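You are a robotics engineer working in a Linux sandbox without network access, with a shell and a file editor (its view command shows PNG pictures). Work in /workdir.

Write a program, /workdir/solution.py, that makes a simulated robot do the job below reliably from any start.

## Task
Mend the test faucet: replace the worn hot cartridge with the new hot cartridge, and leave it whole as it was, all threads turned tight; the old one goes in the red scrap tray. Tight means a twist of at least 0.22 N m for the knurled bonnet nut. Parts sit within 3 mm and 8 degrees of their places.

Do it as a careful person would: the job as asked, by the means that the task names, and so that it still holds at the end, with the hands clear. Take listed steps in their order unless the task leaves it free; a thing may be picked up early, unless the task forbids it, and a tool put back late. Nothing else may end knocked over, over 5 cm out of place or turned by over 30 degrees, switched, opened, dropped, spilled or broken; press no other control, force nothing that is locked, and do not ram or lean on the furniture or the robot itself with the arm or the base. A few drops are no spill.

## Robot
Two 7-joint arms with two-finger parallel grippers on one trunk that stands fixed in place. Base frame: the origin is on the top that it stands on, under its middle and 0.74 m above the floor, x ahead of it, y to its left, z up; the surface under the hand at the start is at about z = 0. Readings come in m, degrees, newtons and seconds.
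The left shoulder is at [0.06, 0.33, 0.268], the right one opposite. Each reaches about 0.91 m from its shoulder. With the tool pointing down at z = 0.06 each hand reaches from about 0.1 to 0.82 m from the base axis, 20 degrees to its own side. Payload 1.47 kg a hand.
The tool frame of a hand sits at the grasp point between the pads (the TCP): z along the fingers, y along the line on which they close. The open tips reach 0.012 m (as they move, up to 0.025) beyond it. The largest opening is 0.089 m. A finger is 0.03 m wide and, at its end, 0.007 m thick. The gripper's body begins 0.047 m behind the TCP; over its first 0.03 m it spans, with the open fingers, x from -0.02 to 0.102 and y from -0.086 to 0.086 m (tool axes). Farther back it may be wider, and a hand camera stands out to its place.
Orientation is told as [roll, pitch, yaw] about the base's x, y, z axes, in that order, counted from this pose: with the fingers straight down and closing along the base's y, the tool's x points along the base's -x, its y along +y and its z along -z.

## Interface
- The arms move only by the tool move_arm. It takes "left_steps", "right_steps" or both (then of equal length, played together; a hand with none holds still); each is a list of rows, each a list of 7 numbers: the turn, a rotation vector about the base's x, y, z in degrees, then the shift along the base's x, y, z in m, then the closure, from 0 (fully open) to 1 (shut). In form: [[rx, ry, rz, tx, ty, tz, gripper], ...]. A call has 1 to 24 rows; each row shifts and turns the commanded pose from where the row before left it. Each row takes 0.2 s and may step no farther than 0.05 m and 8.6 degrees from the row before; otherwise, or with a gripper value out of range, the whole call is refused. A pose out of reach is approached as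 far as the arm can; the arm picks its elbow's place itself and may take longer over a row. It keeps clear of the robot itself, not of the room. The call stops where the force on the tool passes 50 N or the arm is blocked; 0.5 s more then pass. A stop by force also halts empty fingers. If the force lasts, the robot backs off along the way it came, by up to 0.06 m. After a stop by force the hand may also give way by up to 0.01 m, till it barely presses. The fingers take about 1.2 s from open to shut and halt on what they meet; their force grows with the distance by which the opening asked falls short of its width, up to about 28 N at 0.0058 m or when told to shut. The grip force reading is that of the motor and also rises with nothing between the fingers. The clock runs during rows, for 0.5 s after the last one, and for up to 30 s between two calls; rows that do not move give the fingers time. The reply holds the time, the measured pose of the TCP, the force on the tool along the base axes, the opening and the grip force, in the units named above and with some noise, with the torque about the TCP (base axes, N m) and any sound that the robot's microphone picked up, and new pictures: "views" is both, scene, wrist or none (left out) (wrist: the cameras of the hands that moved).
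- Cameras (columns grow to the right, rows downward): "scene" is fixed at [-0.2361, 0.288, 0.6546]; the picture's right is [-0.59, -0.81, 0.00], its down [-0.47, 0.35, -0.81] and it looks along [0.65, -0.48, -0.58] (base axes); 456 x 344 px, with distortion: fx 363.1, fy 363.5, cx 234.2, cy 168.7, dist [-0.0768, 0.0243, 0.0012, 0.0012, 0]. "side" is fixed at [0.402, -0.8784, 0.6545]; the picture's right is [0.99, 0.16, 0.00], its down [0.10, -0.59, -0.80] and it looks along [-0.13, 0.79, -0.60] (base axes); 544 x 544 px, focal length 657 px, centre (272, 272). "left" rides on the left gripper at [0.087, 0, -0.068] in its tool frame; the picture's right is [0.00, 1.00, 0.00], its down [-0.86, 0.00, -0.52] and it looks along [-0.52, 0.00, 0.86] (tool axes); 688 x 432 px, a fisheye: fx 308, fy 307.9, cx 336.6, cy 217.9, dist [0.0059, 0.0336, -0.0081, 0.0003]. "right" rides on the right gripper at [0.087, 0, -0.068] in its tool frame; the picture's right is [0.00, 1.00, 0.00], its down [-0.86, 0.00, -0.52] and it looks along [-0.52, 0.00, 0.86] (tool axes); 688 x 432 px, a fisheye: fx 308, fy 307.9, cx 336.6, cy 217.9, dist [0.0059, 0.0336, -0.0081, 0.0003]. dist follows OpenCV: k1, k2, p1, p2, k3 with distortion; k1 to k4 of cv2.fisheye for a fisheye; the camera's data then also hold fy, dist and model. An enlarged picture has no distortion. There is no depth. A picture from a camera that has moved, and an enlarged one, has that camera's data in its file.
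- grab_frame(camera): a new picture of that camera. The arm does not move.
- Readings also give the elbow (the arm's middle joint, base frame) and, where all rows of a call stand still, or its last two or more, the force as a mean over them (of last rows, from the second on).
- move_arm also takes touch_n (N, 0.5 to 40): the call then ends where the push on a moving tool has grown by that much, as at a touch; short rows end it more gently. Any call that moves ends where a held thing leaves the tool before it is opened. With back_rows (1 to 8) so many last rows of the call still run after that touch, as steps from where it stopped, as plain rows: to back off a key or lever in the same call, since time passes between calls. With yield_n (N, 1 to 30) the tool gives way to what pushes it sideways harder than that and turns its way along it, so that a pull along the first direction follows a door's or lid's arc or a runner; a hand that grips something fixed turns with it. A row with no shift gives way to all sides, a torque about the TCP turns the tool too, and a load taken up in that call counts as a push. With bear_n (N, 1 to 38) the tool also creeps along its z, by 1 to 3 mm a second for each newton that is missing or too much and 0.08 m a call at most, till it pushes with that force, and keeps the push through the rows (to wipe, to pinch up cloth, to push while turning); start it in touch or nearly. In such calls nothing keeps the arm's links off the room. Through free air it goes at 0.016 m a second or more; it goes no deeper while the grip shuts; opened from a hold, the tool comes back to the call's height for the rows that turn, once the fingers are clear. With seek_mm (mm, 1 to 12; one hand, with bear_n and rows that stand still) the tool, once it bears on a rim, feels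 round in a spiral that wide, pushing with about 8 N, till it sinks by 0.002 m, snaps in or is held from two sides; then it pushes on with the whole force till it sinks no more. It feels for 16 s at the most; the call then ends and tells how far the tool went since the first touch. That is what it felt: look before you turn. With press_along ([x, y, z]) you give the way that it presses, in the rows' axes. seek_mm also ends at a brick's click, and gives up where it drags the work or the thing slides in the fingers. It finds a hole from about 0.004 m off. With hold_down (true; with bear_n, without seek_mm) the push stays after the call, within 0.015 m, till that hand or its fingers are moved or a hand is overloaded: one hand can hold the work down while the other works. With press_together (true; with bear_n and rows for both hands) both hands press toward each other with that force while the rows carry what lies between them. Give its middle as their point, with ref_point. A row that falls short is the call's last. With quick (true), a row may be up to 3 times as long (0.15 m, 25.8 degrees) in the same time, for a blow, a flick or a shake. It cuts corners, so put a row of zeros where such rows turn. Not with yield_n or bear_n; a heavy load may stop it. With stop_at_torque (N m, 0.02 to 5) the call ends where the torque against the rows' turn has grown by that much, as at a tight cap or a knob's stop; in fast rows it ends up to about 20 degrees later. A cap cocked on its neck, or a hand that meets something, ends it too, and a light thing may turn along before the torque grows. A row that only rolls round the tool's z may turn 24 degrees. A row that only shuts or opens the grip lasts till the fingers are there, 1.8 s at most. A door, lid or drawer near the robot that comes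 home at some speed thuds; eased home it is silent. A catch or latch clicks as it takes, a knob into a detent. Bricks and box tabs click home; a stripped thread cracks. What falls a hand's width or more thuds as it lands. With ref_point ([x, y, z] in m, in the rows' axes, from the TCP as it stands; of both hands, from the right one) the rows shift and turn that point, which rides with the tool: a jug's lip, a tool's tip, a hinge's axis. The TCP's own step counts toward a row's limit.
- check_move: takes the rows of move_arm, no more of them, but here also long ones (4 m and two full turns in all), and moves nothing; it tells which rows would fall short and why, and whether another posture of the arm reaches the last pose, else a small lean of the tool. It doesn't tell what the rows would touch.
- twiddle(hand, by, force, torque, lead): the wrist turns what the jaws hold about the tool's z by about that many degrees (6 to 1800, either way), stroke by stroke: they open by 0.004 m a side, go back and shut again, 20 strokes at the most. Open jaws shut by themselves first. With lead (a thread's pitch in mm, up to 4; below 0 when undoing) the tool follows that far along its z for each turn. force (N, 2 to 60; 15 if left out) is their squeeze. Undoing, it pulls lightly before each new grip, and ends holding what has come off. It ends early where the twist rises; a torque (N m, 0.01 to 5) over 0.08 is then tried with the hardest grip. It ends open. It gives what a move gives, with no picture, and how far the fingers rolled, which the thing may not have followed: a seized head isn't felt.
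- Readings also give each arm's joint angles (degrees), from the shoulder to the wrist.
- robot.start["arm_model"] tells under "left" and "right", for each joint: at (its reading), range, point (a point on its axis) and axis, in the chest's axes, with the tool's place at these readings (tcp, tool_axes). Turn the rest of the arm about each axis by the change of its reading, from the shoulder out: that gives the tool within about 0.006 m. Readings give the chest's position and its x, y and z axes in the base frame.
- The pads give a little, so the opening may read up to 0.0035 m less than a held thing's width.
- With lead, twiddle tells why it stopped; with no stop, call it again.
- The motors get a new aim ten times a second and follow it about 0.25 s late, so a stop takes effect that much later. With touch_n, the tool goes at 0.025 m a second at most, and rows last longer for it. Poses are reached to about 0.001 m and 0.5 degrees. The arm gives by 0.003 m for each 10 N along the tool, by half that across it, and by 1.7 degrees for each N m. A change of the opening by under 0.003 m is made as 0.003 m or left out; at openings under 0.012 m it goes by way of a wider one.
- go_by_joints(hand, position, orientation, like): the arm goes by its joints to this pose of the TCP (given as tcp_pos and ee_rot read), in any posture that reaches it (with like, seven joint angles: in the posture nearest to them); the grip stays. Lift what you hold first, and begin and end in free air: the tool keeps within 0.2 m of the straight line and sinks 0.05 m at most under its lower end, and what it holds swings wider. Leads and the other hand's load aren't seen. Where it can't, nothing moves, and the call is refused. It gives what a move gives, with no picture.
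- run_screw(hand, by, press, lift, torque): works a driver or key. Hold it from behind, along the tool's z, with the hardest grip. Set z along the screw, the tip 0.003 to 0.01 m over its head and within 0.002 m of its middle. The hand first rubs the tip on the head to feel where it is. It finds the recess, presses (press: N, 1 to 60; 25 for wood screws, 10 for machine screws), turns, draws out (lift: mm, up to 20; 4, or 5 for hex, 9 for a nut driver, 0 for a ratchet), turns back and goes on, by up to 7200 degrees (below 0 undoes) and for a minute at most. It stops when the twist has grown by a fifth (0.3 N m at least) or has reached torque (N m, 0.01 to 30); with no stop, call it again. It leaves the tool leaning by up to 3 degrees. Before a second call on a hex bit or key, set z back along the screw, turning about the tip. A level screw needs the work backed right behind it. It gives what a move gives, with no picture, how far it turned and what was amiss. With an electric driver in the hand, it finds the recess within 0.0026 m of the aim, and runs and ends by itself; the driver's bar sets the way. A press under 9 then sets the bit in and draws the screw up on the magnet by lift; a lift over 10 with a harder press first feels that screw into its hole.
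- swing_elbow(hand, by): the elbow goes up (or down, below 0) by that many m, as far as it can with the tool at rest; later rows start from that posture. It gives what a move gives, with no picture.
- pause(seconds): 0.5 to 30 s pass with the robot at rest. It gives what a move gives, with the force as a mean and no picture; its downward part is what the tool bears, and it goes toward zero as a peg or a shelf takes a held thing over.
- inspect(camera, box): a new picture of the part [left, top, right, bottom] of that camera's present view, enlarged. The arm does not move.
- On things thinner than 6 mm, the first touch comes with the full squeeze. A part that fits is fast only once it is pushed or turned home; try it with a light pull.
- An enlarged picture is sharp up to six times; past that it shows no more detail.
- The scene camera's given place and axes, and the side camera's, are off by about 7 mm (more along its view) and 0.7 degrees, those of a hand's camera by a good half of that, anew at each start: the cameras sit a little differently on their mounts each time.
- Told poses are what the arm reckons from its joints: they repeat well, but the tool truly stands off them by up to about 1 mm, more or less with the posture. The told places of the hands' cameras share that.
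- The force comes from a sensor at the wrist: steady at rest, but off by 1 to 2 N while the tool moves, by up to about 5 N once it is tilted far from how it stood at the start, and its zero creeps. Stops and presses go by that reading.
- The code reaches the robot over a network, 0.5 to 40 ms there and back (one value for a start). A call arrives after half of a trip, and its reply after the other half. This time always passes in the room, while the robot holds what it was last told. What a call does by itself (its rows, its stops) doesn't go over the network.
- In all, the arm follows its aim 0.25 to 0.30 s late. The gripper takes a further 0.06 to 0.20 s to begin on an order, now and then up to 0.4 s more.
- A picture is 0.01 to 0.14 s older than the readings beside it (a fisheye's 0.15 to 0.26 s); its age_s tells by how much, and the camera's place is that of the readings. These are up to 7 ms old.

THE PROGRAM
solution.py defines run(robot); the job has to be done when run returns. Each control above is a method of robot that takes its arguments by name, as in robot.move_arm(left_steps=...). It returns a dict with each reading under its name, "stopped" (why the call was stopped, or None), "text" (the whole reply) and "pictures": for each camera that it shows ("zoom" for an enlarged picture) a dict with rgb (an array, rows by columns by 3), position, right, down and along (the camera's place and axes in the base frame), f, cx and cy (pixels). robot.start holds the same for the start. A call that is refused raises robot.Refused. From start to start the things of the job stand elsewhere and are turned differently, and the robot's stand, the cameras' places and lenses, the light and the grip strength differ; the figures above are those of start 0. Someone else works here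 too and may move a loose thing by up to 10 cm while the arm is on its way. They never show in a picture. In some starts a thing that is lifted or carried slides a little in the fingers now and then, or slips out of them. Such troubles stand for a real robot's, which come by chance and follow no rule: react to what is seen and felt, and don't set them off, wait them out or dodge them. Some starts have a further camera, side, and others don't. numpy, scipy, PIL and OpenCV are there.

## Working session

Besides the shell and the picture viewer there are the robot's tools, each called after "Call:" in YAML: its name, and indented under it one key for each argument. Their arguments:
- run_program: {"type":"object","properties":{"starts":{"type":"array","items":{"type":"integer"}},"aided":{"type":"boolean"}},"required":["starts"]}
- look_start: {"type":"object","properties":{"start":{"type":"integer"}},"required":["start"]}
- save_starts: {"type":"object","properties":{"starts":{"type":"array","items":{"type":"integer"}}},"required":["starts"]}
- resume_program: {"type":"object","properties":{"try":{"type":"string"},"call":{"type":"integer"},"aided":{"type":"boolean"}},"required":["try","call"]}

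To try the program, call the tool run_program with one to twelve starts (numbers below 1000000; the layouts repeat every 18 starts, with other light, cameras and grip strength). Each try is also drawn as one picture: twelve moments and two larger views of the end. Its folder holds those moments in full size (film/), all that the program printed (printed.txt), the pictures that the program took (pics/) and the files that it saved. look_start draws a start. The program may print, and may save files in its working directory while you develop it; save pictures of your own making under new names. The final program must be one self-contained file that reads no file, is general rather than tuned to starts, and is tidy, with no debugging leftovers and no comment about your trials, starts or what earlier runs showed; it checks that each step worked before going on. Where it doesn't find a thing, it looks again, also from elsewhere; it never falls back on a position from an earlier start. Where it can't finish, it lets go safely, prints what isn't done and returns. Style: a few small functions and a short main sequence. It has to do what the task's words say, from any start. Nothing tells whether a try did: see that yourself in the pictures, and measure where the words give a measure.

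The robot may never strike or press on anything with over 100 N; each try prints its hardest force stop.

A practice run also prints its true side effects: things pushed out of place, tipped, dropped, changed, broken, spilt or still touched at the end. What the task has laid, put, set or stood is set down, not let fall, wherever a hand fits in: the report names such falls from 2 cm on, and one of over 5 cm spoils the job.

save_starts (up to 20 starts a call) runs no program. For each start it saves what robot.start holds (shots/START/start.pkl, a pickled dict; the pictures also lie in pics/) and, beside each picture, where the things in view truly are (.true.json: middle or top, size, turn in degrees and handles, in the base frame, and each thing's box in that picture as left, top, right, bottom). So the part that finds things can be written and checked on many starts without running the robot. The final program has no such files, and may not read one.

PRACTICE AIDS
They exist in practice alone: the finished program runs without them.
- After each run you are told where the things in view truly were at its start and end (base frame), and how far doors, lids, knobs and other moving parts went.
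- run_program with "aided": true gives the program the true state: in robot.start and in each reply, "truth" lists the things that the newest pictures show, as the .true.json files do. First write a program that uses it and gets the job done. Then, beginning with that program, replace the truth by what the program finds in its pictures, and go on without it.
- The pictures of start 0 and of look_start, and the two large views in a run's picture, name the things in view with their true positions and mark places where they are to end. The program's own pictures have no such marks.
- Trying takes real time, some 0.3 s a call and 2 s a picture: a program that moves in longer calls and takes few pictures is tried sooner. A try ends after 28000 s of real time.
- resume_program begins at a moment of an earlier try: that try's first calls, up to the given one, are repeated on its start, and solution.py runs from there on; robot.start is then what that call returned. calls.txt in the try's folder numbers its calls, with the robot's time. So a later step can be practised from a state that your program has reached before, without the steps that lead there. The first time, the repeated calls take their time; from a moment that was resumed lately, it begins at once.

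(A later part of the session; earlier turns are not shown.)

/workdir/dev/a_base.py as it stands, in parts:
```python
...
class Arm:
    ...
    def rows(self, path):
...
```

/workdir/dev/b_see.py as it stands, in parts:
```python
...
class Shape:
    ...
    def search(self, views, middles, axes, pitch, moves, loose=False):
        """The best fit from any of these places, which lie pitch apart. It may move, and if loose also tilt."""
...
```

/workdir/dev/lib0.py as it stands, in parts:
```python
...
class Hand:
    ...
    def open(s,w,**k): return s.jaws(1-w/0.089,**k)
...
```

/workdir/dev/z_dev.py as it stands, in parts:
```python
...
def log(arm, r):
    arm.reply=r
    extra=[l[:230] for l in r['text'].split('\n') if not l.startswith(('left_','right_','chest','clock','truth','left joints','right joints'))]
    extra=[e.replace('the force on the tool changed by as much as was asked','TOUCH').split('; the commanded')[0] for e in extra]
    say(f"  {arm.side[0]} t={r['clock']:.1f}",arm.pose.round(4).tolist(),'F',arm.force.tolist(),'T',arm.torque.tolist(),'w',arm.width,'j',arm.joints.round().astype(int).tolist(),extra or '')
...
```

Call:
run_program:
  starts: [325,400,401,402,403,404,405,406,407,408,409,410]

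```text
start 325: the program ran to its end; ended at 504 s after 343 calls; force stops 0; side effects: none; picture: runs/034_start325/film.png
truly, at the start (base frame, m): hot cartridge middle [0.257, 0.077, 0.028], turned 86.0 degrees; trim sleeve middle [0.212, -0.042, 0.048], turned -45.0 degrees; trim sleeve middle [0.354, -0.184, 0.048], turned -45.0 degrees; hot knob middle [0.212, -0.042, 0.092], turned -45.0 degrees; cold knob middle [0.354, -0.184, 0.092], turned -45.0 degrees; red scrap tray top [0.439, -0.353, 0.004], turned -45.0 degrees; red scrap tray middle [0.439, -0.353, 0.011], turned -45.0 degrees; leaflet middle [0.526, 0.006, 0.133], turned -42.0 degrees
truly, at the end (base frame, m): hot cartridge middle [0.212, -0.043, 0.062], turned 136.0 degrees; trim sleeve middle [0.212, -0.042, 0.048], turned -45.0 degrees; trim sleeve middle [0.354, -0.184, 0.048], turned -45.0 degrees; hot knob middle [0.212, -0.042, 0.092], turned -45.0 degrees; cold knob middle [0.354, -0.184, 0.092], turned -45.0 degrees; worn hot cartridge middle [0.438, -0.353, 0.032], turned -90.0 degrees; red scrap tray top [0.439, -0.353, 0.004], turned -45.0 degrees; leaflet middle [0.526, 0.006, 0.133], turned -42.0 degrees
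The bonnet nut is tight, at 0.50 N m.
With the knob: it is not where it was.
The faucet is mended.

start 400: the program ran to its end; ended at 495 s after 340 calls; force stops 0; side effects: none; picture: runs/034_start400/film.png
truly, at the start (base frame, m): hot cartridge middle [0.158, -0.249, 0.028], turned -60.0 degrees; trim sleeve middle [0.212, 0.028, 0.048], turned -45.0 degrees; trim sleeve middle [0.354, -0.113, 0.048], turned -45.0 degrees; hot knob middle [0.212, 0.028, 0.092], turned -45.0 degrees; cold knob middle [0.354, -0.113, 0.092], turned -45.0 degrees; red scrap tray top [0.439, -0.283, 0.004], turned -45.0 degrees; leaflet middle [0.516, -0.023, 0.133], turned -43.0 degrees; red scrap tray middle [0.439, -0.283, 0.011], turned -45.0 degrees
truly, at the end (base frame, m): hot cartridge middle [0.212, 0.028, 0.062], turned 137.0 degrees; trim sleeve middle [0.212, 0.028, 0.048], turned -45.0 degrees; trim sleeve middle [0.354, -0.113, 0.048], turned -45.0 degrees; hot knob middle [0.212, 0.028, 0.092], turned -45.0 degrees; cold knob middle [0.354, -0.113, 0.092], turned -45.0 degrees; worn hot cartridge middle [0.439, -0.283, 0.032], turned -74.0 degrees; red scrap tray top [0.439, -0.283, 0.004], turned -45.0 degrees; leaflet middle [0.516, -0.023, 0.133], turned -43.0 degrees
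The bonnet nut is tight, at 0.56 N m.
The faucet is mended.

start 401: the program ran to its end; ended at 496 s after 352 calls; force stops 0; side effects: none; picture: runs/034_start401/film.png
truly, at the start (base frame, m): hot cartridge middle [0.031, -0.184, 0.028], turned 68.0 degrees; trim sleeve middle [0.27, -0.13, 0.048], turned -90.0 degrees; trim sleeve middle [0.27, -0.33, 0.048], turned -90.0 degrees; hot knob middle [0.27, -0.13, 0.092], turned -90.0 degrees; cold knob middle [0.27, -0.33, 0.092], turned -90.0 degrees; red scrap tray top [0.21, -0.51, 0.004], turned -90.0 degrees; leaflet middle [0.5, -0.362, 0.133], turned -94.0 degrees
truly, at the end (base frame, m): hot cartridge middle [0.271, -0.13, 0.062], turned 90.0 degrees; trim sleeve middle [0.271, -0.13, 0.048], turned -90.0 degrees; trim sleeve middle [0.27, -0.33, 0.048], turned -90.0 degrees; hot knob middle [0.27, -0.13, 0.092], turned -88.0 degrees; cold knob middle [0.27, -0.33, 0.092], turned -90.0 degrees; worn hot cartridge middle [0.212, -0.51, 0.032], turned -150.0 degrees; red scrap tray top [0.21, -0.51, 0.004], turned -90.0 degrees; leaflet middle [0.5, -0.362, 0.133], turned -94.0 degrees
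The bonnet nut is tight, at 0.42 N m.
The faucet is mended.

start 402: the program ran to its end; ended at 466 s after 315 calls; force stops 0; side effects: none; picture: runs/034_start402/film.png
truly, at the start (base frame, m): hot cartridge middle [0.175, 0.115, 0.028], turned 110.0 degrees; trim sleeve middle [0.247, -0.007, 0.048], turned -45.0 degrees; trim sleeve middle [0.389, -0.148, 0.048], turned -45.0 degrees; hot knob middle [0.247, -0.007, 0.092], turned -45.0 degrees; cold knob middle [0.389, -0.148, 0.092], turned -45.0 degrees; red scrap tray top [0.474, -0.318, 0.004], turned -45.0 degrees; leaflet middle [0.526, 0.109, 0.133], turned -52.0 degrees; red scrap tray middle [0.474, -0.318, 0.011], turned -45.0 degrees
truly, at the end (base frame, m): hot cartridge middle [0.247, -0.008, 0.062], turned 135.0 degrees; trim sleeve middle [0.248, -0.007, 0.048], turned -45.0 degrees; trim sleeve middle [0.389, -0.148, 0.048], turned -45.0 degrees; hot knob middle [0.247, -0.007, 0.092], turned -46.0 degrees; cold knob middle [0.389, -0.148, 0.092], turned -45.0 degrees; worn hot cartridge middle [0.475, -0.317, 0.032], turned -90.0 degrees; red scrap tray top [0.474, -0.318, 0.004], turned -45.0 degrees; leaflet middle [0.526, 0.109, 0.133], turned -52.0 degrees; faucet grease tin middle [0.148, 0.53, 0.02], turned -45.0 degrees
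The bonnet nut is tight, at 0.49 N m.
The faucet is mended.

start 403: the program ran to its end; ended at 502 s after 349 calls; force stops 0; side effects: none; picture: runs/034_start403/film.png
truly, at the start (base frame, m): hot cartridge middle [0.088, -0.22, 0.028], turned 66.0 degrees; trim sleeve middle [0.27, -0.13, 0.048], turned -90.0 degrees; trim sleeve middle [0.27, -0.33, 0.048], turned -90.0 degrees; hot knob middle [0.27, -0.13, 0.092], turned -90.0 degrees; cold knob middle [0.27, -0.33, 0.092], turned -90.0 degrees; red scrap tray top [0.21, -0.51, 0.004], turned -90.0 degrees; leaflet middle [0.472, -0.332, 0.133], turned -95.0 degrees; red scrap tray middle [0.21, -0.51, 0.011], turned -90.0 degrees
truly, at the end (base frame, m): hot cartridge middle [0.27, -0.13, 0.062], turned 89.0 degrees; trim sleeve middle [0.27, -0.129, 0.048], turned -90.0 degrees; trim sleeve middle [0.27, -0.33, 0.048], turned -90.0 degrees; hot knob middle [0.27, -0.13, 0.092], turned -90.0 degrees; cold knob middle [0.27, -0.33, 0.092], turned -90.0 degrees; worn hot cartridge middle [0.211, -0.512, 0.032], turned -149.0 degrees; red scrap tray top [0.21, -0.51, 0.004], turned -90.0 degrees; leaflet middle [0.472, -0.332, 0.133], turned -95.0 degrees
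The bonnet nut is tight, at 0.43 N m.
The faucet is mended.

start 404: the program ran to its end; ended at 504 s after 332 calls; force stops 0; side effects: none; picture: runs/034_start404/film.png
truly, at the start (base frame, m): hot cartridge middle [0.096, -0.204, 0.028], turned 9.0 degrees; trim sleeve middle [0.177, -0.007, 0.048], turned -45.0 degrees; trim sleeve middle [0.318, -0.148, 0.048], turned -45.0 degrees; hot knob middle [0.177, -0.007, 0.092], turned -45.0 degrees; cold knob middle [0.318, -0.148, 0.092], turned -45.0 degrees; red scrap tray top [0.403, -0.318, 0.004], turned -45.0 degrees; leaflet middle [0.493, 0.03, 0.133], turned -41.0 degrees; red scrap tray middle [0.403, -0.318, 0.011], turned -45.0 degrees
truly, at the end (base frame, m): hot cartridge middle [0.178, -0.007, 0.062], turned 135.0 degrees; trim sleeve middle [0.177, -0.007, 0.048], turned -45.0 degrees; trim sleeve middle [0.318, -0.148, 0.048], turned -45.0 degrees; hot knob middle [0.177, -0.007, 0.092], turned -48.0 degrees; cold knob middle [0.318, -0.148, 0.092], turned -45.0 degrees; worn hot cartridge middle [0.404, -0.319, 0.032], turned -89.0 degrees; red scrap tray top [0.403, -0.318, 0.004], turned -45.0 degrees; leaflet middle [0.493, 0.03, 0.133], turned -41.0 degrees
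The bonnet nut is tight, at 0.45 N m.
The faucet is mended.

start 405: the program ran to its end; ended at 444 s after 313 calls; force stops 0; side effects: none; picture: runs/034_start405/film.png
truly, at the start (base frame, m): hot cartridge middle [0.439, 0.314, 0.028], turned -169.0 degrees; trim sleeve middle [0.453, 0.212, 0.048], turned -135.0 degrees; trim sleeve middle [0.311, 0.071, 0.048], turned -135.0 degrees; hot knob middle [0.453, 0.212, 0.092], turned -135.0 degrees; cold knob middle [0.311, 0.071, 0.092], turned -135.0 degrees; red scrap tray top [0.141, -0.014, 0.004], turned -135.0 degrees; leaflet middle [0.613, -0.02, 0.133], turned -140.0 degrees
truly, at the end (base frame, m): hot cartridge middle [0.452, 0.212, 0.062], turned -136.0 degrees; trim sleeve middle [0.453, 0.211, 0.048], turned -135.0 degrees; trim sleeve middle [0.311, 0.071, 0.048], turned -135.0 degrees; hot knob middle [0.453, 0.212, 0.092], turned -135.0 degrees; cold knob middle [0.311, 0.071, 0.092], turned -135.0 degrees; worn hot cartridge middle [0.142, -0.013, 0.032], turned -150.0 degrees; red scrap tray top [0.141, -0.014, 0.004], turned -135.0 degrees; leaflet middle [0.613, -0.02, 0.133], turned -140.0 degrees
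The bonnet nut is tight, at 0.45 N m.
The faucet is mended.

start 406: the program ran to its end; ended at 524 s after 354 calls; force stops 0; side effects: none; picture: runs/034_start406/film.png
truly, at the start (base frame, m): hot cartridge middle [0.156, -0.254, 0.028], turned -19.0 degrees; trim sleeve middle [0.247, -0.007, 0.048], turned -45.0 degrees; trim sleeve middle [0.389, -0.148, 0.048], turned -45.0 degrees; hot knob middle [0.247, -0.007, 0.092], turned -45.0 degrees; cold knob middle [0.389, -0.148, 0.092], turned -45.0 degrees; red scrap tray top [0.474, -0.318, 0.004], turned -45.0 degrees; leaflet middle [0.493, 0.06, 0.133], turned -36.0 degrees; red scrap tray middle [0.474, -0.318, 0.011], turned -45.0 degrees
truly, at the end (base frame, m): hot cartridge middle [0.247, -0.007, 0.062], turned 135.0 degrees; trim sleeve middle [0.247, -0.008, 0.048], turned -45.0 degrees; trim sleeve middle [0.389, -0.148, 0.048], turned -45.0 degrees; hot knob middle [0.247, -0.007, 0.092], turned -45.0 degrees; cold knob middle [0.389, -0.148, 0.092], turned -45.0 degrees; worn hot cartridge middle [0.474, -0.318, 0.032], turned -91.0 degrees; red scrap tray top [0.474, -0.318, 0.004], turned -45.0 degrees; leaflet middle [0.493, 0.06, 0.133], turned -36.0 degrees; faucet grease tin middle [0.148, 0.53, 0.02], turned -45.0 degrees
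The bonnet nut is tight, at 0.44 N m.
The faucet is mended.

start 407: the program ran to its end; ended at 801 s after 560 calls; force stops 0; side effects: none; picture: runs/034_start407/film.png
truly, at the start (base frame, m): hot cartridge middle [0.503, 0.462, 0.028], turned 55.0 degrees; trim sleeve middle [0.453, 0.212, 0.048], turned -135.0 degrees; trim sleeve middle [0.311, 0.071, 0.048], turned -135.0 degrees; hot knob middle [0.453, 0.212, 0.092], turned -135.0 degrees; cold knob middle [0.311, 0.071, 0.092], turned -135.0 degrees; red scrap tray top [0.141, -0.014, 0.004], turned -135.0 degrees; leaflet middle [0.573, -0.053, 0.133], turned -132.0 degrees
truly, at the end (base frame, m): hot cartridge middle [0.452, 0.213, 0.062], turned -134.0 degrees; trim sleeve middle [0.451, 0.212, 0.048], turned -135.0 degrees; trim sleeve middle [0.311, 0.071, 0.048], turned -135.0 degrees; knurled bonnet nut middle [0.453, 0.212, 0.051], turned -176.0 degrees; hot knob middle [0.453, 0.212, 0.092], turned -135.0 degrees; cold knob middle [0.311, 0.071, 0.092], turned -135.0 degrees; worn hot cartridge middle [0.142, -0.014, 0.032], turned -150.0 degrees; red scrap tray top [0.141, -0.014, 0.004], turned -135.0 degrees; leaflet middle [0.573, -0.053, 0.133], turned -132.0 degrees
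With the new cartridge: stopped in row 7 (left hand): the held thing left the tool; the commanded pose is now the measured one.
With the new cartridge: stopped in row 8 (left hand): the held thing left the tool; the commanded pose is now the measured one.
With the new cartridge: stopped in row 4 (left hand): the held thing left the tool; the commanded pose is now the measured one.
The bonnet nut is tight, at 0.43 N m.
The faucet is mended.

start 408: the program ran to its end; ended at 481 s after 316 calls; force stops 0; side effects: none; picture: runs/034_start408/film.png
truly, at the start (base frame, m): hot cartridge middle [0.271, -0.248, 0.028], turned 152.0 degrees; trim sleeve middle [0.212, -0.042, 0.048], turned -45.0 degrees; trim sleeve middle [0.354, -0.184, 0.048], turned -45.0 degrees; hot knob middle [0.212, -0.042, 0.092], turned -45.0 degrees; cold knob middle [0.354, -0.184, 0.092], turned -45.0 degrees; red scrap tray top [0.439, -0.353, 0.004], turned -45.0 degrees; red scrap tray middle [0.439, -0.353, 0.011], turned -45.0 degrees; leaflet middle [0.54, -0.024, 0.133], turned -48.0 degrees
truly, at the end (base frame, m): hot cartridge middle [0.212, -0.042, 0.062], turned -46.0 degrees; trim sleeve middle [0.212, -0.043, 0.048], turned -45.0 degrees; trim sleeve middle [0.354, -0.184, 0.048], turned -45.0 degrees; hot knob middle [0.212, -0.042, 0.092], turned -45.0 degrees; cold knob middle [0.354, -0.184, 0.092], turned -45.0 degrees; worn hot cartridge middle [0.44, -0.352, 0.032], turned -91.0 degrees; red scrap tray top [0.439, -0.353, 0.004], turned -45.0 degrees; leaflet middle [0.54, -0.024, 0.133], turned -48.0 degrees
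The bonnet nut is tight, at 0.43 N m.
The faucet is mended.

start 409: the program ran to its end; ended at 470 s after 319 calls; force stops 0; side effects: none; picture: runs/034_start409/film.png
truly, at the start (base frame, m): hot cartridge middle [0.177, -0.101, 0.028], turned 37.0 degrees; trim sleeve middle [0.283, -0.042, 0.048], turned -45.0 degrees; trim sleeve middle [0.424, -0.184, 0.048], turned -45.0 degrees; hot knob middle [0.283, -0.042, 0.092], turned -45.0 degrees; cold knob middle [0.424, -0.184, 0.092], turned -45.0 degrees; red scrap tray top [0.509, -0.353, 0.004], turned -45.0 degrees; leaflet middle [0.583, -0.051, 0.133], turned -55.0 degrees
truly, at the end (base frame, m): hot cartridge middle [0.283, -0.042, 0.062], turned 134.0 degrees; trim sleeve middle [0.283, -0.042, 0.048], turned -45.0 degrees; trim sleeve middle [0.424, -0.184, 0.048], turned -45.0 degrees; hot knob middle [0.283, -0.042, 0.092], turned -45.0 degrees; cold knob middle [0.424, -0.184, 0.092], turned -45.0 degrees; worn hot cartridge middle [0.51, -0.353, 0.032], turned -90.0 degrees; red scrap tray top [0.509, -0.353, 0.004], turned -45.0 degrees; leaflet middle [0.583, -0.051, 0.133], turned -55.0 degrees; faucet grease tin middle [0.184, 0.495, 0.02], turned -45.0 degrees
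The bonnet nut is tight, at 0.42 N m.
The faucet is mended.

start 410: the program ran to its end; ended at 456 s after 320 calls; force stops 0; side effects: none; picture: runs/034_start410/film.png
truly, at the start (base frame, m): hot cartridge middle [0.109, 0.105, 0.028], turned -9.0 degrees; trim sleeve middle [0.283, -0.042, 0.048], turned -45.0 degrees; trim sleeve middle [0.424, -0.184, 0.048], turned -45.0 degrees; hot knob middle [0.283, -0.042, 0.092], turned -45.0 degrees; cold knob middle [0.424, -0.184, 0.092], turned -45.0 degrees; red scrap tray top [0.509, -0.353, 0.004], turned -45.0 degrees; leaflet middle [0.469, 0.048, 0.133], turned -32.0 degrees; red scrap tray middle [0.509, -0.353, 0.011], turned -45.0 degrees
truly, at the end (base frame, m): hot cartridge middle [0.283, -0.043, 0.062], turned -45.0 degrees; trim sleeve middle [0.283, -0.043, 0.048], turned -45.0 degrees; trim sleeve middle [0.424, -0.184, 0.048], turned -45.0 degrees; hot knob middle [0.283, -0.042, 0.092], turned -45.0 degrees; cold knob middle [0.424, -0.184, 0.092], turned -45.0 degrees; worn hot cartridge middle [0.51, -0.353, 0.032], turned -89.0 degrees; red scrap tray top [0.509, -0.353, 0.004], turned -45.0 degrees; leaflet middle [0.469, 0.048, 0.133], turned -32.0 degrees; faucet grease tin middle [0.184, 0.495, 0.02], turned -45.0 degrees
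The bonnet nut is tight, at 0.56 N m.
The faucet is mended.
```

Call:
run_program:
  starts: [411,412,413,414,415,416,417,429,447,1001,2002,3003]

```text
start 411: the simulator could not run this start; take another

start 412: the program ran to its end; ended at 530 s after 375 calls; force stops 0; side effects: none; picture: runs/035_start412/film.png
truly, at the start (base frame, m): hot cartridge middle [0.288, 0.195, 0.028], turned -102.0 degrees; trim sleeve middle [0.453, 0.212, 0.048], turned -135.0 degrees; trim sleeve middle [0.311, 0.071, 0.048], turned -135.0 degrees; hot knob middle [0.453, 0.212, 0.092], turned -135.0 degrees; cold knob middle [0.311, 0.071, 0.092], turned -135.0 degrees; red scrap tray top [0.141, -0.014, 0.004], turned -135.0 degrees; red scrap tray middle [0.141, -0.014, 0.011], turned -135.0 degrees; leaflet middle [0.624, 0.024, 0.133], turned -139.0 degrees
truly, at the end (base frame, m): hot cartridge middle [0.452, 0.213, 0.062], turned 45.0 degrees; trim sleeve middle [0.452, 0.213, 0.048], turned -135.0 degrees; trim sleeve middle [0.311, 0.071, 0.048], turned -135.0 degrees; hot knob middle [0.453, 0.212, 0.092], turned -135.0 degrees; cold knob middle [0.311, 0.071, 0.092], turned -135.0 degrees; worn hot cartridge middle [0.141, -0.014, 0.032], turned -149.0 degrees; red scrap tray top [0.141, -0.014, 0.004], turned -135.0 degrees; leaflet middle [0.624, 0.024, 0.133], turned -139.0 degrees
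The bonnet nut is tight, at 0.42 N m.
The faucet is mended.

start 413: the program ran to its end; ended at 460 s after 329 calls; force stops 0; side effects: none; picture: runs/035_start413/film.png
truly, at the start (base frame, m): hot cartridge middle [0.567, 0.265, 0.028], turned -26.0 degrees; trim sleeve middle [0.453, 0.212, 0.048], turned -135.0 degrees; trim sleeve middle [0.311, 0.071, 0.048], turned -135.0 degrees; hot knob middle [0.453, 0.212, 0.092], turned -135.0 degrees; cold knob middle [0.311, 0.071, 0.092], turned -135.0 degrees; red scrap tray top [0.141, -0.014, 0.004], turned -135.0 degrees; leaflet middle [0.598, 0.035, 0.133], turned -139.0 degrees
truly, at the end (base frame, m): hot cartridge middle [0.453, 0.212, 0.062], turned 49.0 degrees; trim sleeve middle [0.454, 0.212, 0.048], turned -135.0 degrees; trim sleeve middle [0.311, 0.071, 0.048], turned -135.0 degrees; hot knob middle [0.453, 0.212, 0.092], turned -135.0 degrees; cold knob middle [0.311, 0.071, 0.092], turned -135.0 degrees; worn hot cartridge middle [0.141, -0.015, 0.032], turned -150.0 degrees; red scrap tray top [0.141, -0.014, 0.004], turned -135.0 degrees; leaflet middle [0.598, 0.035, 0.133], turned -139.0 degrees
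The bonnet nut is tight, at 0.50 N m.
With the knob: stopped in row 4 (left hand): the held thing left the tool; the commanded pose is now the measured one.
The faucet is mended.

start 414: the program ran to its end; ended at 508 s after 329 calls; force stops 0; side effects: none; picture: runs/035_start414/film.png
truly, at the start (base frame, m): hot cartridge middle [0.15, 0.081, 0.028], turned 33.0 degrees; trim sleeve middle [0.283, -0.042, 0.048], turned -45.0 degrees; trim sleeve middle [0.424, -0.184, 0.048], turned -45.0 degrees; hot knob middle [0.283, -0.042, 0.092], turned -45.0 degrees; cold knob middle [0.424, -0.184, 0.092], turned -45.0 degrees; red scrap tray top [0.509, -0.353, 0.004], turned -45.0 degrees; leaflet middle [0.53, 0.108, 0.133], turned -51.0 degrees; red scrap tray middle [0.509, -0.353, 0.011], turned -45.0 degrees
truly, at the end (base frame, m): hot cartridge middle [0.283, -0.043, 0.062], turned 135.0 degrees; trim sleeve middle [0.283, -0.044, 0.048], turned -48.0 degrees; trim sleeve middle [0.424, -0.184, 0.048], turned -45.0 degrees; hot knob middle [0.283, -0.042, 0.092], turned -45.0 degrees; cold knob middle [0.424, -0.184, 0.092], turned -45.0 degrees; worn hot cartridge middle [0.51, -0.353, 0.032], turned -91.0 degrees; red scrap tray top [0.509, -0.353, 0.004], turned -45.0 degrees; leaflet middle [0.53, 0.108, 0.133], turned -51.0 degrees; faucet grease tin middle [0.184, 0.495, 0.02], turned -45.0 degrees
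The bonnet nut is tight, at 0.44 N m.
The faucet is mended.

start 415: the program ran to its end; ended at 483 s after 344 calls; force stops 0; side effects: none; picture: runs/035_start415/film.png
truly, at the start (base frame, m): hot cartridge middle [0.257, 0.077, 0.028], turned 86.0 degrees; trim sleeve middle [0.212, -0.042, 0.048], turned -45.0 degrees; trim sleeve middle [0.354, -0.184, 0.048], turned -45.0 degrees; hot knob middle [0.212, -0.042, 0.092], turned -45.0 degrees; cold knob middle [0.354, -0.184, 0.092], turned -45.0 degrees; red scrap tray top [0.439, -0.353, 0.004], turned -45.0 degrees; leaflet middle [0.526, 0.006, 0.133], turned -42.0 degrees; red scrap tray middle [0.439, -0.353, 0.011], turned -45.0 degrees
truly, at the end (base frame, m): hot cartridge middle [0.212, -0.043, 0.062], turned 135.0 degrees; trim sleeve middle [0.211, -0.043, 0.048], turned -42.0 degrees; trim sleeve middle [0.354, -0.184, 0.048], turned -45.0 degrees; hot knob middle [0.212, -0.043, 0.09], turned -48.0 degrees; cold knob middle [0.354, -0.184, 0.092], turned -45.0 degrees; worn hot cartridge middle [0.438, -0.355, 0.032], turned -90.0 degrees; red scrap tray top [0.439, -0.353, 0.004], turned -45.0 degrees; leaflet middle [0.526, 0.006, 0.133], turned -42.0 degrees
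With the trim sleeve: stopped in row 9 (right hand): the held thing left the tool; the commanded pose is now the measured one.
The bonnet nut is tight, at 0.44 N m.
The faucet is mended.

start 416: the program ran to its end; ended at 438 s after 312 calls; force stops 0; side effects: none; picture: runs/035_start416/film.png
truly, at the start (base frame, m): hot cartridge middle [0.564, 0.25, 0.028], turned 35.0 degrees; trim sleeve middle [0.453, 0.212, 0.048], turned -135.0 degrees; trim sleeve middle [0.311, 0.071, 0.048], turned -135.0 degrees; hot knob middle [0.453, 0.212, 0.092], turned -135.0 degrees; cold knob middle [0.311, 0.071, 0.092], turned -135.0 degrees; red scrap tray top [0.141, -0.014, 0.004], turned -135.0 degrees; leaflet middle [0.561, 0.006, 0.133], turned -131.0 degrees
truly, at the end (base frame, m): hot cartridge middle [0.452, 0.212, 0.062], turned 45.0 degrees; trim sleeve middle [0.452, 0.213, 0.048], turned -135.0 degrees; trim sleeve middle [0.311, 0.071, 0.048], turned -135.0 degrees; hot knob middle [0.453, 0.212, 0.092], turned -135.0 degrees; cold knob middle [0.311, 0.071, 0.092], turned -135.0 degrees; worn hot cartridge middle [0.141, -0.014, 0.032], turned -150.0 degrees; red scrap tray top [0.141, -0.014, 0.004], turned -135.0 degrees; leaflet middle [0.561, 0.006, 0.133], turned -131.0 degrees
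The bonnet nut is tight, at 0.46 N m.
The faucet is mended.

start 417: the program ran to its end; ended at 622 s after 442 calls; force stops 0; side effects: none; picture: runs/035_start417/film.png
truly, at the start (base frame, m): hot cartridge middle [0.244, 0.082, 0.028], turned 55.0 degrees; trim sleeve middle [0.283, -0.042, 0.048], turned -45.0 degrees; trim sleeve middle [0.424, -0.184, 0.048], turned -45.0 degrees; hot knob middle [0.283, -0.042, 0.092], turned -45.0 degrees; cold knob middle [0.424, -0.184, 0.092], turned -45.0 degrees; red scrap tray top [0.509, -0.353, 0.004], turned -45.0 degrees; leaflet middle [0.5, 0.022, 0.133], turned -44.0 degrees; red scrap tray middle [0.509, -0.353, 0.011], turned -45.0 degrees
truly, at the end (base frame, m): hot cartridge middle [0.283, -0.043, 0.062], turned 135.0 degrees; trim sleeve middle [0.282, -0.041, 0.048], turned -45.0 degrees; trim sleeve middle [0.424, -0.184, 0.048], turned -45.0 degrees; hot knob middle [0.283, -0.042, 0.092], turned -45.0 degrees; cold knob middle [0.424, -0.184, 0.092], turned -45.0 degrees; worn hot cartridge middle [0.508, -0.352, 0.032], turned -90.0 degrees; red scrap tray top [0.509, -0.353, 0.004], turned -45.0 degrees; leaflet middle [0.5, 0.022, 0.133], turned -44.0 degrees; faucet grease tin middle [0.184, 0.495, 0.02], turned -45.0 degrees
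With the new cartridge: stopped in row 5 (right hand): the held thing left the tool; the commanded pose is now the measured one.
The bonnet nut is tight, at 0.40 N m.
With the knob: it is not where it was.
The faucet is mended.

start 429: the program ran to its end; ended at 487 s after 341 calls; force stops 0; side effects: none; picture: runs/035_start429/film.png
truly, at the start (base frame, m): hot cartridge middle [0.17, 0.039, 0.028], turned -58.0 degrees; trim sleeve middle [0.283, -0.042, 0.048], turned -45.0 degrees; trim sleeve middle [0.424, -0.184, 0.048], turned -45.0 degrees; hot knob middle [0.283, -0.042, 0.092], turned -45.0 degrees; cold knob middle [0.424, -0.184, 0.092], turned -45.0 degrees; red scrap tray top [0.28, -0.215, 0.004], turned -180.0 degrees; leaflet middle [0.477, 0.064, 0.133], turned -48.0 degrees; red scrap tray middle [0.28, -0.215, 0.011], turned -180.0 degrees
truly, at the end (base frame, m): hot cartridge middle [0.283, -0.042, 0.062], turned -46.0 degrees; trim sleeve middle [0.281, -0.041, 0.048], turned -45.0 degrees; trim sleeve middle [0.424, -0.184, 0.048], turned -45.0 degrees; hot knob middle [0.283, -0.042, 0.092], turned -44.0 degrees; cold knob middle [0.424, -0.184, 0.092], turned -45.0 degrees; worn hot cartridge middle [0.279, -0.209, 0.032], turned -60.0 degrees; red scrap tray top [0.28, -0.215, 0.004], turned -180.0 degrees; leaflet middle [0.477, 0.064, 0.133], turned -48.0 degrees; red scrap tray middle [0.28, -0.215, 0.011], turned -180.0 degrees; faucet grease tin middle [0.184, 0.495, 0.02], turned -45.0 degrees
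The bonnet nut is tight, at 0.48 N m.
The faucet is mended.

start 447: the program ran to its end; ended at 516 s after 349 calls; force stops 0; side effects: none; picture: runs/035_start447/film.png
truly, at the start (base frame, m): hot cartridge middle [0.17, 0.039, 0.028], turned -58.0 degrees; trim sleeve middle [0.283, -0.042, 0.048], turned -45.0 degrees; trim sleeve middle [0.424, -0.184, 0.048], turned -45.0 degrees; hot knob middle [0.283, -0.042, 0.092], turned -45.0 degrees; cold knob middle [0.424, -0.184, 0.092], turned -45.0 degrees; red scrap tray top [0.28, -0.215, 0.004], turned -180.0 degrees; leaflet middle [0.477, 0.064, 0.133], turned -48.0 degrees; red scrap tray middle [0.28, -0.215, 0.011], turned -180.0 degrees
truly, at the end (base frame, m): hot cartridge middle [0.283, -0.043, 0.062], turned -45.0 degrees; trim sleeve middle [0.281, -0.043, 0.048], turned -45.0 degrees; trim sleeve middle [0.424, -0.184, 0.048], turned -45.0 degrees; hot knob middle [0.283, -0.042, 0.092], turned 0.0 degrees; cold knob middle [0.424, -0.184, 0.092], turned -45.0 degrees; worn hot cartridge middle [0.28, -0.21, 0.032], turned -71.0 degrees; red scrap tray top [0.28, -0.215, 0.004], turned -180.0 degrees; leaflet middle [0.477, 0.064, 0.133], turned -48.0 degrees; red scrap tray middle [0.28, -0.215, 0.011], turned -180.0 degrees; faucet grease tin middle [0.184, 0.495, 0.02], turned -45.0 degrees
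With the knob: stopped in row 9 (right hand): the held thing left the tool; the commanded pose is now the measured one.
The bonnet nut is tight, at 0.51 N m.
The faucet is mended.

start 1001: the program ran to its end; ended at 503 s after 340 calls; force stops 0; side effects: none; picture: runs/035_start1001/film.png
truly, at the start (base frame, m): hot cartridge middle [0.503, 0.462, 0.028], turned 55.0 degrees; trim sleeve middle [0.453, 0.212, 0.048], turned -135.0 degrees; trim sleeve middle [0.311, 0.071, 0.048], turned -135.0 degrees; hot knob middle [0.453, 0.212, 0.092], turned -135.0 degrees; cold knob middle [0.311, 0.071, 0.092], turned -135.0 degrees; red scrap tray top [0.141, -0.014, 0.004], turned -135.0 degrees; leaflet middle [0.573, -0.053, 0.133], turned -132.0 degrees
truly, at the end (base frame, m): hot cartridge middle [0.452, 0.212, 0.062], turned 44.0 degrees; trim sleeve middle [0.453, 0.213, 0.048], turned -135.0 degrees; trim sleeve middle [0.311, 0.071, 0.048], turned -135.0 degrees; hot knob middle [0.453, 0.212, 0.092], turned -135.0 degrees; cold knob middle [0.311, 0.071, 0.092], turned -135.0 degrees; worn hot cartridge middle [0.142, -0.013, 0.032], turned -150.0 degrees; red scrap tray top [0.141, -0.014, 0.004], turned -135.0 degrees; leaflet middle [0.573, -0.053, 0.133], turned -132.0 degrees
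The bonnet nut is tight, at 0.42 N m.
The faucet is mended.

start 2002: the program ran to its end; ended at 512 s after 405 calls; force stops 0; side effects: none; picture: runs/035_start2002/film.png
truly, at the start (base frame, m): hot cartridge middle [0.158, -0.249, 0.028], turned -60.0 degrees; trim sleeve middle [0.212, 0.028, 0.048], turned -45.0 degrees; trim sleeve middle [0.354, -0.113, 0.048], turned -45.0 degrees; hot knob middle [0.212, 0.028, 0.092], turned -45.0 degrees; cold knob middle [0.354, -0.113, 0.092], turned -45.0 degrees; red scrap tray top [0.439, -0.283, 0.004], turned -45.0 degrees; red scrap tray middle [0.439, -0.283, 0.011], turned -45.0 degrees; leaflet middle [0.516, -0.023, 0.133], turned -43.0 degrees
truly, at the end (base frame, m): hot cartridge middle [0.211, 0.028, 0.062], turned -44.0 degrees; trim sleeve middle [0.212, 0.028, 0.048], turned -45.0 degrees; trim sleeve middle [0.354, -0.113, 0.048], turned -45.0 degrees; hot knob middle [0.212, 0.028, 0.092], turned -45.0 degrees; cold knob middle [0.354, -0.113, 0.092], turned -45.0 degrees; worn hot cartridge middle [0.439, -0.282, 0.032], turned -60.0 degrees; red scrap tray top [0.439, -0.283, 0.004], turned -45.0 degrees; leaflet middle [0.516, -0.023, 0.133], turned -43.0 degrees
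The bonnet nut is tight, at 0.51 N m.
The faucet is mended.

start 3003: the program ran to its end; ended at 467 s after 326 calls; force stops 0; side effects: none; picture: runs/035_start3003/film.png
truly, at the start (base frame, m): hot cartridge middle [0.17, 0.039, 0.028], turned -58.0 degrees; trim sleeve middle [0.283, -0.042, 0.048], turned -45.0 degrees; trim sleeve middle [0.424, -0.184, 0.048], turned -45.0 degrees; hot knob middle [0.283, -0.042, 0.092], turned -45.0 degrees; cold knob middle [0.424, -0.184, 0.092], turned -45.0 degrees; red scrap tray top [0.28, -0.215, 0.004], turned -180.0 degrees; leaflet middle [0.477, 0.064, 0.133], turned -48.0 degrees; red scrap tray middle [0.28, -0.215, 0.011], turned -180.0 degrees
truly, at the end (base frame, m): hot cartridge middle [0.283, -0.043, 0.062], turned -45.0 degrees; trim sleeve middle [0.282, -0.041, 0.048], turned -45.0 degrees; trim sleeve middle [0.424, -0.184, 0.048], turned -45.0 degrees; hot knob middle [0.283, -0.042, 0.092], turned -45.0 degrees; cold knob middle [0.424, -0.184, 0.092], turned -45.0 degrees; worn hot cartridge middle [0.279, -0.209, 0.032], turned -61.0 degrees; red scrap tray top [0.28, -0.215, 0.004], turned -180.0 degrees; leaflet middle [0.477, 0.064, 0.133], turned -48.0 degrees; red scrap tray middle [0.28, -0.215, 0.011], turned -180.0 degrees; faucet grease tin middle [0.184, 0.495, 0.02], turned -45.0 degrees
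With the knob: stopped in row 1 (right hand): the held thing left the tool; the commanded pose is now the measured one.
The bonnet nut is tight, at 0.44 N m.
The faucet is mended.
```

```bash
cd /workdir; md5sum solution.py; awk '/STEP fit the knob/{p=1} p' runs/035_start415/log.txt | cut -c1-200 | tail -32; echo; awk '/STEP fit the knob/{p=1} p' runs/035_start414/log.txt | cut -c1-200 | tail -24
```

```text
6e38fb5f85a669d340dd9e23d4af9d21  solution.py
  r t=452.6 [0.1766, 0.1067, 0.0279, -59.7, 0.0] F [0.3, -0.4, 0.3] T [0.07, 0.05, -0.01] w 0.0597 j [51, 19, 23, 132, -15, 31, -34] 
  r t=454.1 [0.1765, 0.1066, 0.0276, -60.2, 0.0] F [0.2, -0.5, 0.5] T [0.08, 0.03, 0.0] w 0.0456 j [51, 19, 23, 132, -15, 31, -34] 
  r t=455.4 [0.1767, 0.1064, 0.0372, -60.2, 0.0] F [0.2, -0.6, -0.4] T [0.09, 0.03, 0.0] w 0.0456 j [50, 17, 24, 132, -14, 32, -35] 
  r t=457.4 [0.1765, 0.1061, 0.1024, -60.0995, -0.1] F [0.1, -0.3, -0.4] T [0.05, 0.02, -0.01] w 0.0456 j [48, 8, 28, 131, -6, 42, -40] 
  r t=458.2 [0.1766, 0.1063, 0.1022, -60.2, 0.0] F [0.1, -0.2, -0.4] T [0.04, 0.02, -0.01] w 0.0456 j [48, 8, 28, 131, -6, 42, -40] ['right hand out of reach, approached as far as the arm can: row 1']
   route 10 top 0.15 plan 1.4s [0.211, -0.042, 0.105, -45.4, 0.0] no. 1 [44.0, -17.0, 19.0, 156.0, 9.0, 40.0, -79.0]
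  r t=460.6 [0.2102, -0.0423, 0.1479, -45.5003, 0.1] F [0.1, -0.4, -0.2] T [0.07, 0.03, -0.01] w 0.0456 j [45, -23, 17, 153, 9, 50, -79] 
  r t=461.5 [0.2103, -0.0419, 0.1478, -45.5003, 0.1] F [0.1, -0.5, -0.2] T [0.07, 0.02, -0.01] w 0.0456 j [45, -23, 18, 153, 9, 50, -79] 
PIC 34 ['zoom']
FIT knob score 0.50 [ -1.    0.2 136.2] axis [0. 0. 1.] mark was -60 None
GAUGE [-0.6 -0.  12.1] [ 0.   0.1 11.6]
  r t=462.9 [0.211, -0.0431, 0.1233, -45.5003, 0.1] F [0.2, -0.6, -0.1] T [0.09, 0.03, -0.01] w 0.0456 j [45, -20, 18, 155, 9, 44, -79] 
  r t=465.0 [0.2115, -0.0421, 0.1053, -45.5003, 0.1] F [0.1, 0.7, 0.8] T [0.08, 0.04, 0.0] w 0.0456 j [44, -17, 19, 156, 8, 40, -79] ['stopped in row 8 (right hand): TOUCH']
GAP knob 0.0012 [0.6 0.6]
  r t=466.4 [0.2113, -0.0435, 0.1053, -45.5003, 0.1] F [0.1, -0.4, 0.4] T [0.07, 0.03, -0.01] w 0.0604 j [44, -17, 18, 156, 8, 40, -79] 
  r t=467.5 [0.2108, -0.0434, 0.1651, -45.0002, 0.1] F [0.3, -0.4, -0.1] T [0.07, 0.04, -0.01] w 0.0604 j [45, -25, 17, 151, 9, 53, -80] 
  r t=469.3 [0.2108, -0.0433, 0.1655, -45.0002, 0.1] F [0.1, -0.3, 0.2] T [0.05, 0.01, -0.01] w 0.0 j [45, -25, 17, 151, 9, 53, -80] 
  r t=470.4 [0.2105, -0.0438, 0.1446, -45.0002, 0.1] F [0.4, -0.5, 0.2] T [0.08, 0.06, 0.0] w 0.0 j [45, -23, 17, 153, 9, 49, -80] 
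  r t=472.4 [0.2108, -0.0436, 0.1335, -45.0002, 0.1] F [0.0, -0.6, 1.2] T [0.06, 0.02, 0.0] w 0.0 j [45, -22, 18, 154, 9, 47, -80] ['stopped in row 7 (right hand): TOUCH']
  r t=473.1 [0.2108, -0.0436, 0.1335, -45.0002, 0.1] F [-0.3, -1.2, 3.1] T [0.03, 0.02, 0.0] w 0.0 j [45, -22, 18, 154, 9, 47, -80] 
  r t=473.9 [0.211, -0.0434, 0.1334, -45.0, -0.0] F [-1.4, -3.4, 7.9] T [-0.04, 0.06, -0.01] w 0.0 j [45, -21, 18, 154, 9, 47, -80] 
  r t=474.6 [0.2109, -0.0435, 0.1334, -45.0, -0.0] F [-0.3, -3.6, 9.7] T [-0.04, 0.02, -0.01] w 0.0 j [45, -22, 18, 154, 9, 46, -80] 
  r t=475.4 [0.2111, -0.0433, 0.1333, -45.1, -0.0] F [-1.0, -5.7, 14.2] T [-0.12, 0.09, -0.01] w 0.0 j [45, -21, 18, 154, 9, 46, -79] 
  r t=476.1 [0.2112, -0.0432, 0.1332, -45.0997, -0.1] F [-1.7, -6.3, 16.2] T [-0.16, 0.09, -0.01] w 0.0 j [45, -21, 18, 154, 9, 46, -79] 
  r t=476.9 [0.2109, -0.043, 0.1324, -45.1, -0.0] F [-3.2, -8.7, 20.1] T [-0.13, 0.13, -0.01] w 0.0 j [45, -21, 18, 154, 9, 46, -79] ['heard: snap']
  r t=477.8 [0.2108, -0.0438, 0.1547, -45.0003, 0.1] F [0.2, -0.4, -0.1] T [0.05, 0.04, -0.01] w 0.0 j [45, -24, 17, 152, 9, 51, -80] 
  r t=479.8 [0.2109, -0.0437, 0.1546, -45.0002, 0.1] F [0.3, -0.5, 0.1] T [0.07, 0.04, 0.0] w 0.0608 j [45, -24, 17, 152, 9, 51, -80] 
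  r t=480.7 [0.2116, -0.042, 0.1808, -45.5002, 0.1] F [0.0, -0.5, 0.2] T [0.08, 0.01, -0.01] w 0.0608 j [45, -26, 16, 149, 9, 56, -80] 
  r t=481.6 [0.2116, -0.0419, 0.1806, -45.5002, 0.1] F [0.0, -0.6, 0.3] T [0.08, 0.0, 0.0] w 0.0608 j [45, -26, 16, 149, 9, 56, -80] 
PIC 35 ['zoom']
FIT knob score 0.70 [ 0.2  0.7 90.8] axis [ 0. -0.  1.] mark was -45 None
  r t=483.2 [0.2116, -0.0423, 0.25, -45.501, -0.3] F [0.2, -0.2, 0.2] T [0.04, 0.03, -0.01] w 0.0608 j [45, -30, 15, 140, 8, 70, -79] 

  r t=478.6 [0.2835, -0.0441, 0.1219, -44.701, -0.6] F [0.1, -0.5, -0.8] T [0.07, -0.01, -0.01] w 0.0456 j [32, -12, 21, 148, 5, 44, -87] 
  r t=480.0 [0.284, -0.044, 0.1142, -44.701, -0.6] F [0.7, -1.1, -1.3] T [0.01, -0.05, -0.01] w 0.0456 j [32, -10, 21, 148, 5, 42, -87] ['stopped in row 5 (right hand): TOUCH']
GAP knob 0.0115 [ 0.3 -0.3]
  r t=488.6 [0.2842, -0.0444, 0.105, -44.5986, -0.2] F [0.1, -0.6, 0.8] T [0.04, 0.0, 0.0] w 0.0456 j [32, -9, 21, 149, 5, 39, -87] ['the right tool went since the first touch: [-0.0004, -0.0007, 0.00
  r t=489.7 [0.2844, -0.0441, 0.105, -44.5986, -0.2] F [0.0, -0.6, 0.8] T [0.05, -0.01, -0.01] w 0.0456 j [32, -9, 21, 149, 5, 39, -87] ['stopped in row 3 (right hand): TOUCH']
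GAP knob 0.0023 [ 0.7 -0.4]
  r t=491.1 [0.2843, -0.0443, 0.1049, -44.5983, -0.2] F [-0.1, -0.5, -0.3] T [0.07, -0.03, -0.02] w 0.0604 j [32, -9, 21, 149, 5, 39, -87] 
  r t=492.3 [0.284, -0.0437, 0.1661, -44.5979, -0.2] F [-0.4, -0.1, -0.3] T [0.02, -0.07, -0.02] w 0.0604 j [32, -17, 19, 145, 7, 51, -89] 
  r t=494.1 [0.2838, -0.0445, 0.1648, -44.4983, -0.2] F [-0.1, -0.3, -0.4] T [0.05, -0.04, -0.01] w 0.0 j [32, -17, 19, 145, 7, 51, -89] 
  r t=495.2 [0.2826, -0.0438, 0.1441, -44.5983, -0.2] F [0.0, -0.2, -0.3] T [0.03, -0.02, 0.0] w 0.0 j [32, -15, 20, 146, 6, 47, -88] 
  r t=497.3 [0.283, -0.0433, 0.1334, -44.4983, -0.2] F [-0.2, -0.7, 0.3] T [0.06, -0.02, 0.0] w 0.0 j [32, -13, 20, 147, 6, 45, -88] ['stopped in row 8 (right hand): TOUCH']
  r t=498.1 [0.2832, -0.0431, 0.1334, -44.4983, -0.2] F [-0.1, -0.4, 2.3] T [0.05, -0.02, -0.01] w 0.0 j [32, -13, 20, 147, 6, 45, -88] 
  r t=498.9 [0.2834, -0.0431, 0.1333, -44.4979, -0.2] F [-1.3, -0.6, 6.2] T [0.04, 0.03, 0.0] w 0.0 j [32, -13, 20, 147, 6, 45, -88] 
  r t=499.7 [0.2835, -0.043, 0.1332, -44.4979, -0.2] F [-2.1, -1.5, 8.6] T [0.03, 0.06, -0.01] w 0.0 j [32, -13, 20, 147, 6, 45, -88] 
  r t=500.4 [0.2835, -0.0428, 0.1333, -44.4979, -0.2] F [-3.7, -3.0, 13.1] T [-0.04, 0.09, 0.0] w 0.0 j [32, -13, 20, 147, 6, 45, -88] 
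  r t=501.2 [0.2834, -0.0427, 0.1332, -44.5979, -0.2] F [-2.8, -4.4, 14.9] T [-0.07, 0.06, 0.0] w 0.0 j [32, -13, 20, 147, 6, 45, -88] 
  r t=502.0 [0.2834, -0.0427, 0.1321, -44.4979, -0.2] F [-4.0, -6.1, 18.1] T [-0.11, 0.13, 0.02] w 0.0 j [32, -13, 20, 147, 6, 45, -88] ['heard: snap']
  r t=503.0 [0.2826, -0.0438, 0.1544, -44.5, -0.0] F [-0.1, -0.4, -0.5] T [0.07, -0.03, -0.02] w 0.0 j [33, -16, 19, 146, 7, 49, -89] 
  r t=504.9 [0.2827, -0.0437, 0.1543, -44.5, -0.0] F [-0.1, -0.4, -0.4] T [0.07, -0.03, -0.01] w 0.0604 j [33, -16, 19, 146, 7, 49, -89] 
  r t=505.9 [0.2832, -0.0448, 0.1821, -44.5, -0.0] F [0.0, -0.3, -0.3] T [0.04, -0.03, -0.01] w 0.0604 j [33, -19, 18, 143, 7, 54, -90] 
  r t=506.9 [0.2833, -0.0447, 0.1818, -44.5, -0.0] F [-0.1, -0.4, -0.5] T [0.05, -0.03, -0.01] w 0.0604 j [33, -19, 18, 143, 7, 54, -89] 
PIC 28 ['zoom']
FIT knob score 0.60 [ 0.4  0.6 93.4] axis [-0.01 -0.01  1.  ] mark was -45 None
  r t=508.5 [0.2837, -0.0444, 0.251, -44.5003, 0.2] F [0.0, -0.3, -0.5] T [0.05, -0.03, -0.01] w 0.0604 j [33, -23, 17, 134, 7, 67, -90] 
```

```bash
cd /workdir; python - <<'E'
import re,glob,ast
pat=re.compile(r"t=([\d.]+) (\[.*?\]) F (\[.*?\]) T (\[.*?\]) w ([\d.]+)")
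for d in sorted(glob.glob('/workdir/runs/03[3-5]_*/log.txt')):
    on=False; rows=[]; fit=None; gap=None
    for l in open(d):
        if l.startswith('STEP'): on='fit the knob' in l
        m=pat.search(l)
        if on and m: rows.append((ast.literal_eval(m[2]),ast.literal_eval(m[3]),float(m[5]),'snap' in l))
        if on and l.startswith('FIT'): fit=l.split('[')[1].split(']')[0]
        if on and l.startswith('GAP'): gap=l.split()[2]
    k=[i for i,r in enumerate(rows) if r[3]]
    if k: print(d.split('/')[-2],'gap',gap,' '.join('%.1f/%.0fN'%(1000*r[0][2],r[1][2]) for r in rows[k[-1]-3:k[-1]+1]),'| snaps',len(k),'| seen',fit)
E
```

```text
033_start321 gap 0.0018 134.2/8N 134.1/12N 133.8/14N 133.2/17N | snaps 1 | seen  0.3  1.  93.6
033_start322 gap 0.0013 132.7/14N 132.6/16N 132.5/17N 132.1/21N | snaps 1 | seen -0.3  0.1 92.9
033_start323 gap 0.0012 132.5/8N 132.4/12N 132.4/14N 131.6/18N | snaps 1 | seen -0.1  0.8 93.2
033_start324 gap 0.0014 133.0/10N 132.9/14N 132.8/16N 132.0/18N | snaps 1 | seen  0.2  0.7 92.9
033_start326 gap 0.0018 133.3/17N 132.5/20N 152.7/0N 153.4/0N | snaps 2 | seen  0.3  0.2 90.8
033_start327 gap 0.0024 133.2/10N 133.2/14N 133.0/15N 132.2/16N | snaps 1 | seen  1.3  0.2 93.6
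033_start328 gap 0.0019 133.4/10N 133.3/14N 133.2/16N 132.3/19N | snaps 1 | seen -0.4  1.3 92.7
033_start329 gap 0.0012 133.4/10N 133.3/14N 133.2/17N 132.3/20N | snaps 1 | seen  0.5  0.7 92.8
033_start330 gap 0.0012 133.4/14N 133.3/16N 133.2/18N 132.2/22N | snaps 1 | seen -0.4  1.  92.5
033_start331 gap 0.0019 133.4/9N 133.3/14N 133.2/16N 131.9/19N | snaps 1 | seen  0.1  0.5 93. 
033_start332 gap 0.0008 133.1/10N 133.0/14N 132.9/16N 131.9/19N | snaps 1 | seen -0.3 -0.1 92.2
034_start325 gap 0.0009 133.2/9N 133.1/14N 133.3/16N 132.2/20N | snaps 1 | seen -0.   0.6 92.3
034_start400 gap 0.0015 133.0/14N 132.8/16N 132.6/17N 132.2/22N | snaps 1 | seen -0.6  0.4 93.1
034_start401 gap 0.0028 133.3/8N 133.0/13N 132.9/15N 132.1/20N | snaps 1 | seen -0.5 -0.3 92.9
034_start402 gap 0.0012 133.1/14N 133.0/17N 132.7/18N 132.3/21N | snaps 1 | seen -0.4  0.7 92.5
034_start403 gap 0.0012 133.0/9N 132.9/14N 132.8/16N 132.0/19N | snaps 1 | seen -0.   0.1 92.7
034_start404 gap 0.0027 133.1/10N 133.0/14N 132.8/16N 131.8/20N | snaps 1 | seen -0.8 -0.  92.1
034_start405 gap 0.0005 132.3/8N 132.2/12N 132.2/14N 131.2/17N | snaps 1 | seen -0.5 -0.2 91.6
034_start406 gap 0.0015 132.9/9N 132.7/14N 132.6/16N 131.8/19N | snaps 1 | seen -0.   0.6 93.2
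034_start407 gap 0.0011 133.0/8N 133.0/12N 132.9/14N 131.7/17N | snaps 1 | seen  0.1  0.8 92.4
034_start408 gap 0.0014 133.1/8N 133.0/13N 132.9/15N 131.9/19N | snaps 1 | seen -0.1  0.8 92.6
034_start409 gap 0.0013 133.0/8N 133.0/13N 132.9/15N 132.0/18N | snaps 1 | seen -0.3  0.4 93.1
034_start410 gap 0.001 133.2/9N 133.1/13N 133.0/15N 132.2/19N | snaps 1 | seen -0.7  0.8 92.7
035_start1001 gap 0.0021 133.5/8N 133.4/12N 133.2/14N 132.3/16N | snaps 1 | seen  0.3  0.7 92.4
035_start2002 gap 0.0014 133.0/9N 132.9/14N 132.8/16N 132.1/19N | snaps 1 | seen -0.7  0.8 92.5
035_start3003 gap 0.0016 132.8/9N 132.8/13N 132.7/15N 131.8/18N | snaps 1 | seen  0.6  0.5 92.8
035_start412 gap 0.0013 133.1/9N 133.0/13N 132.9/15N 132.1/17N | snaps 1 | seen  0.1  0.7 92.1
035_start413 gap 0.0019 132.7/9N 132.6/13N 132.4/14N 132.0/16N | snaps 1 | seen -0.2 -0.4 91.7
035_start414 gap 0.0023 133.2/9N 133.3/13N 133.2/15N 132.1/18N | snaps 1 | seen  0.4  0.6 93.4
035_start415 gap 0.0012 133.4/10N 133.3/14N 133.2/16N 132.4/20N | snaps 1 | seen  0.2  0.7 90.8
035_start416 gap 0.0015 133.3/9N 133.3/12N 133.3/14N 132.2/17N | snaps 1 | seen -0.1  0.2 92.5
035_start417 gap 0.001 132.9/10N 132.8/14N 132.6/16N 132.0/16N | snaps 1 | seen  1.   0.1 92.7
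035_start429 gap 0.0022 133.0/10N 132.9/13N 132.8/16N 131.9/18N | snaps 1 | seen  0.1  0.7 93.2
035_start447 gap 0.0008 133.5/8N 133.5/13N 133.4/15N 132.5/18N | snaps 1 | seen  0.2  1.1 92.3
```

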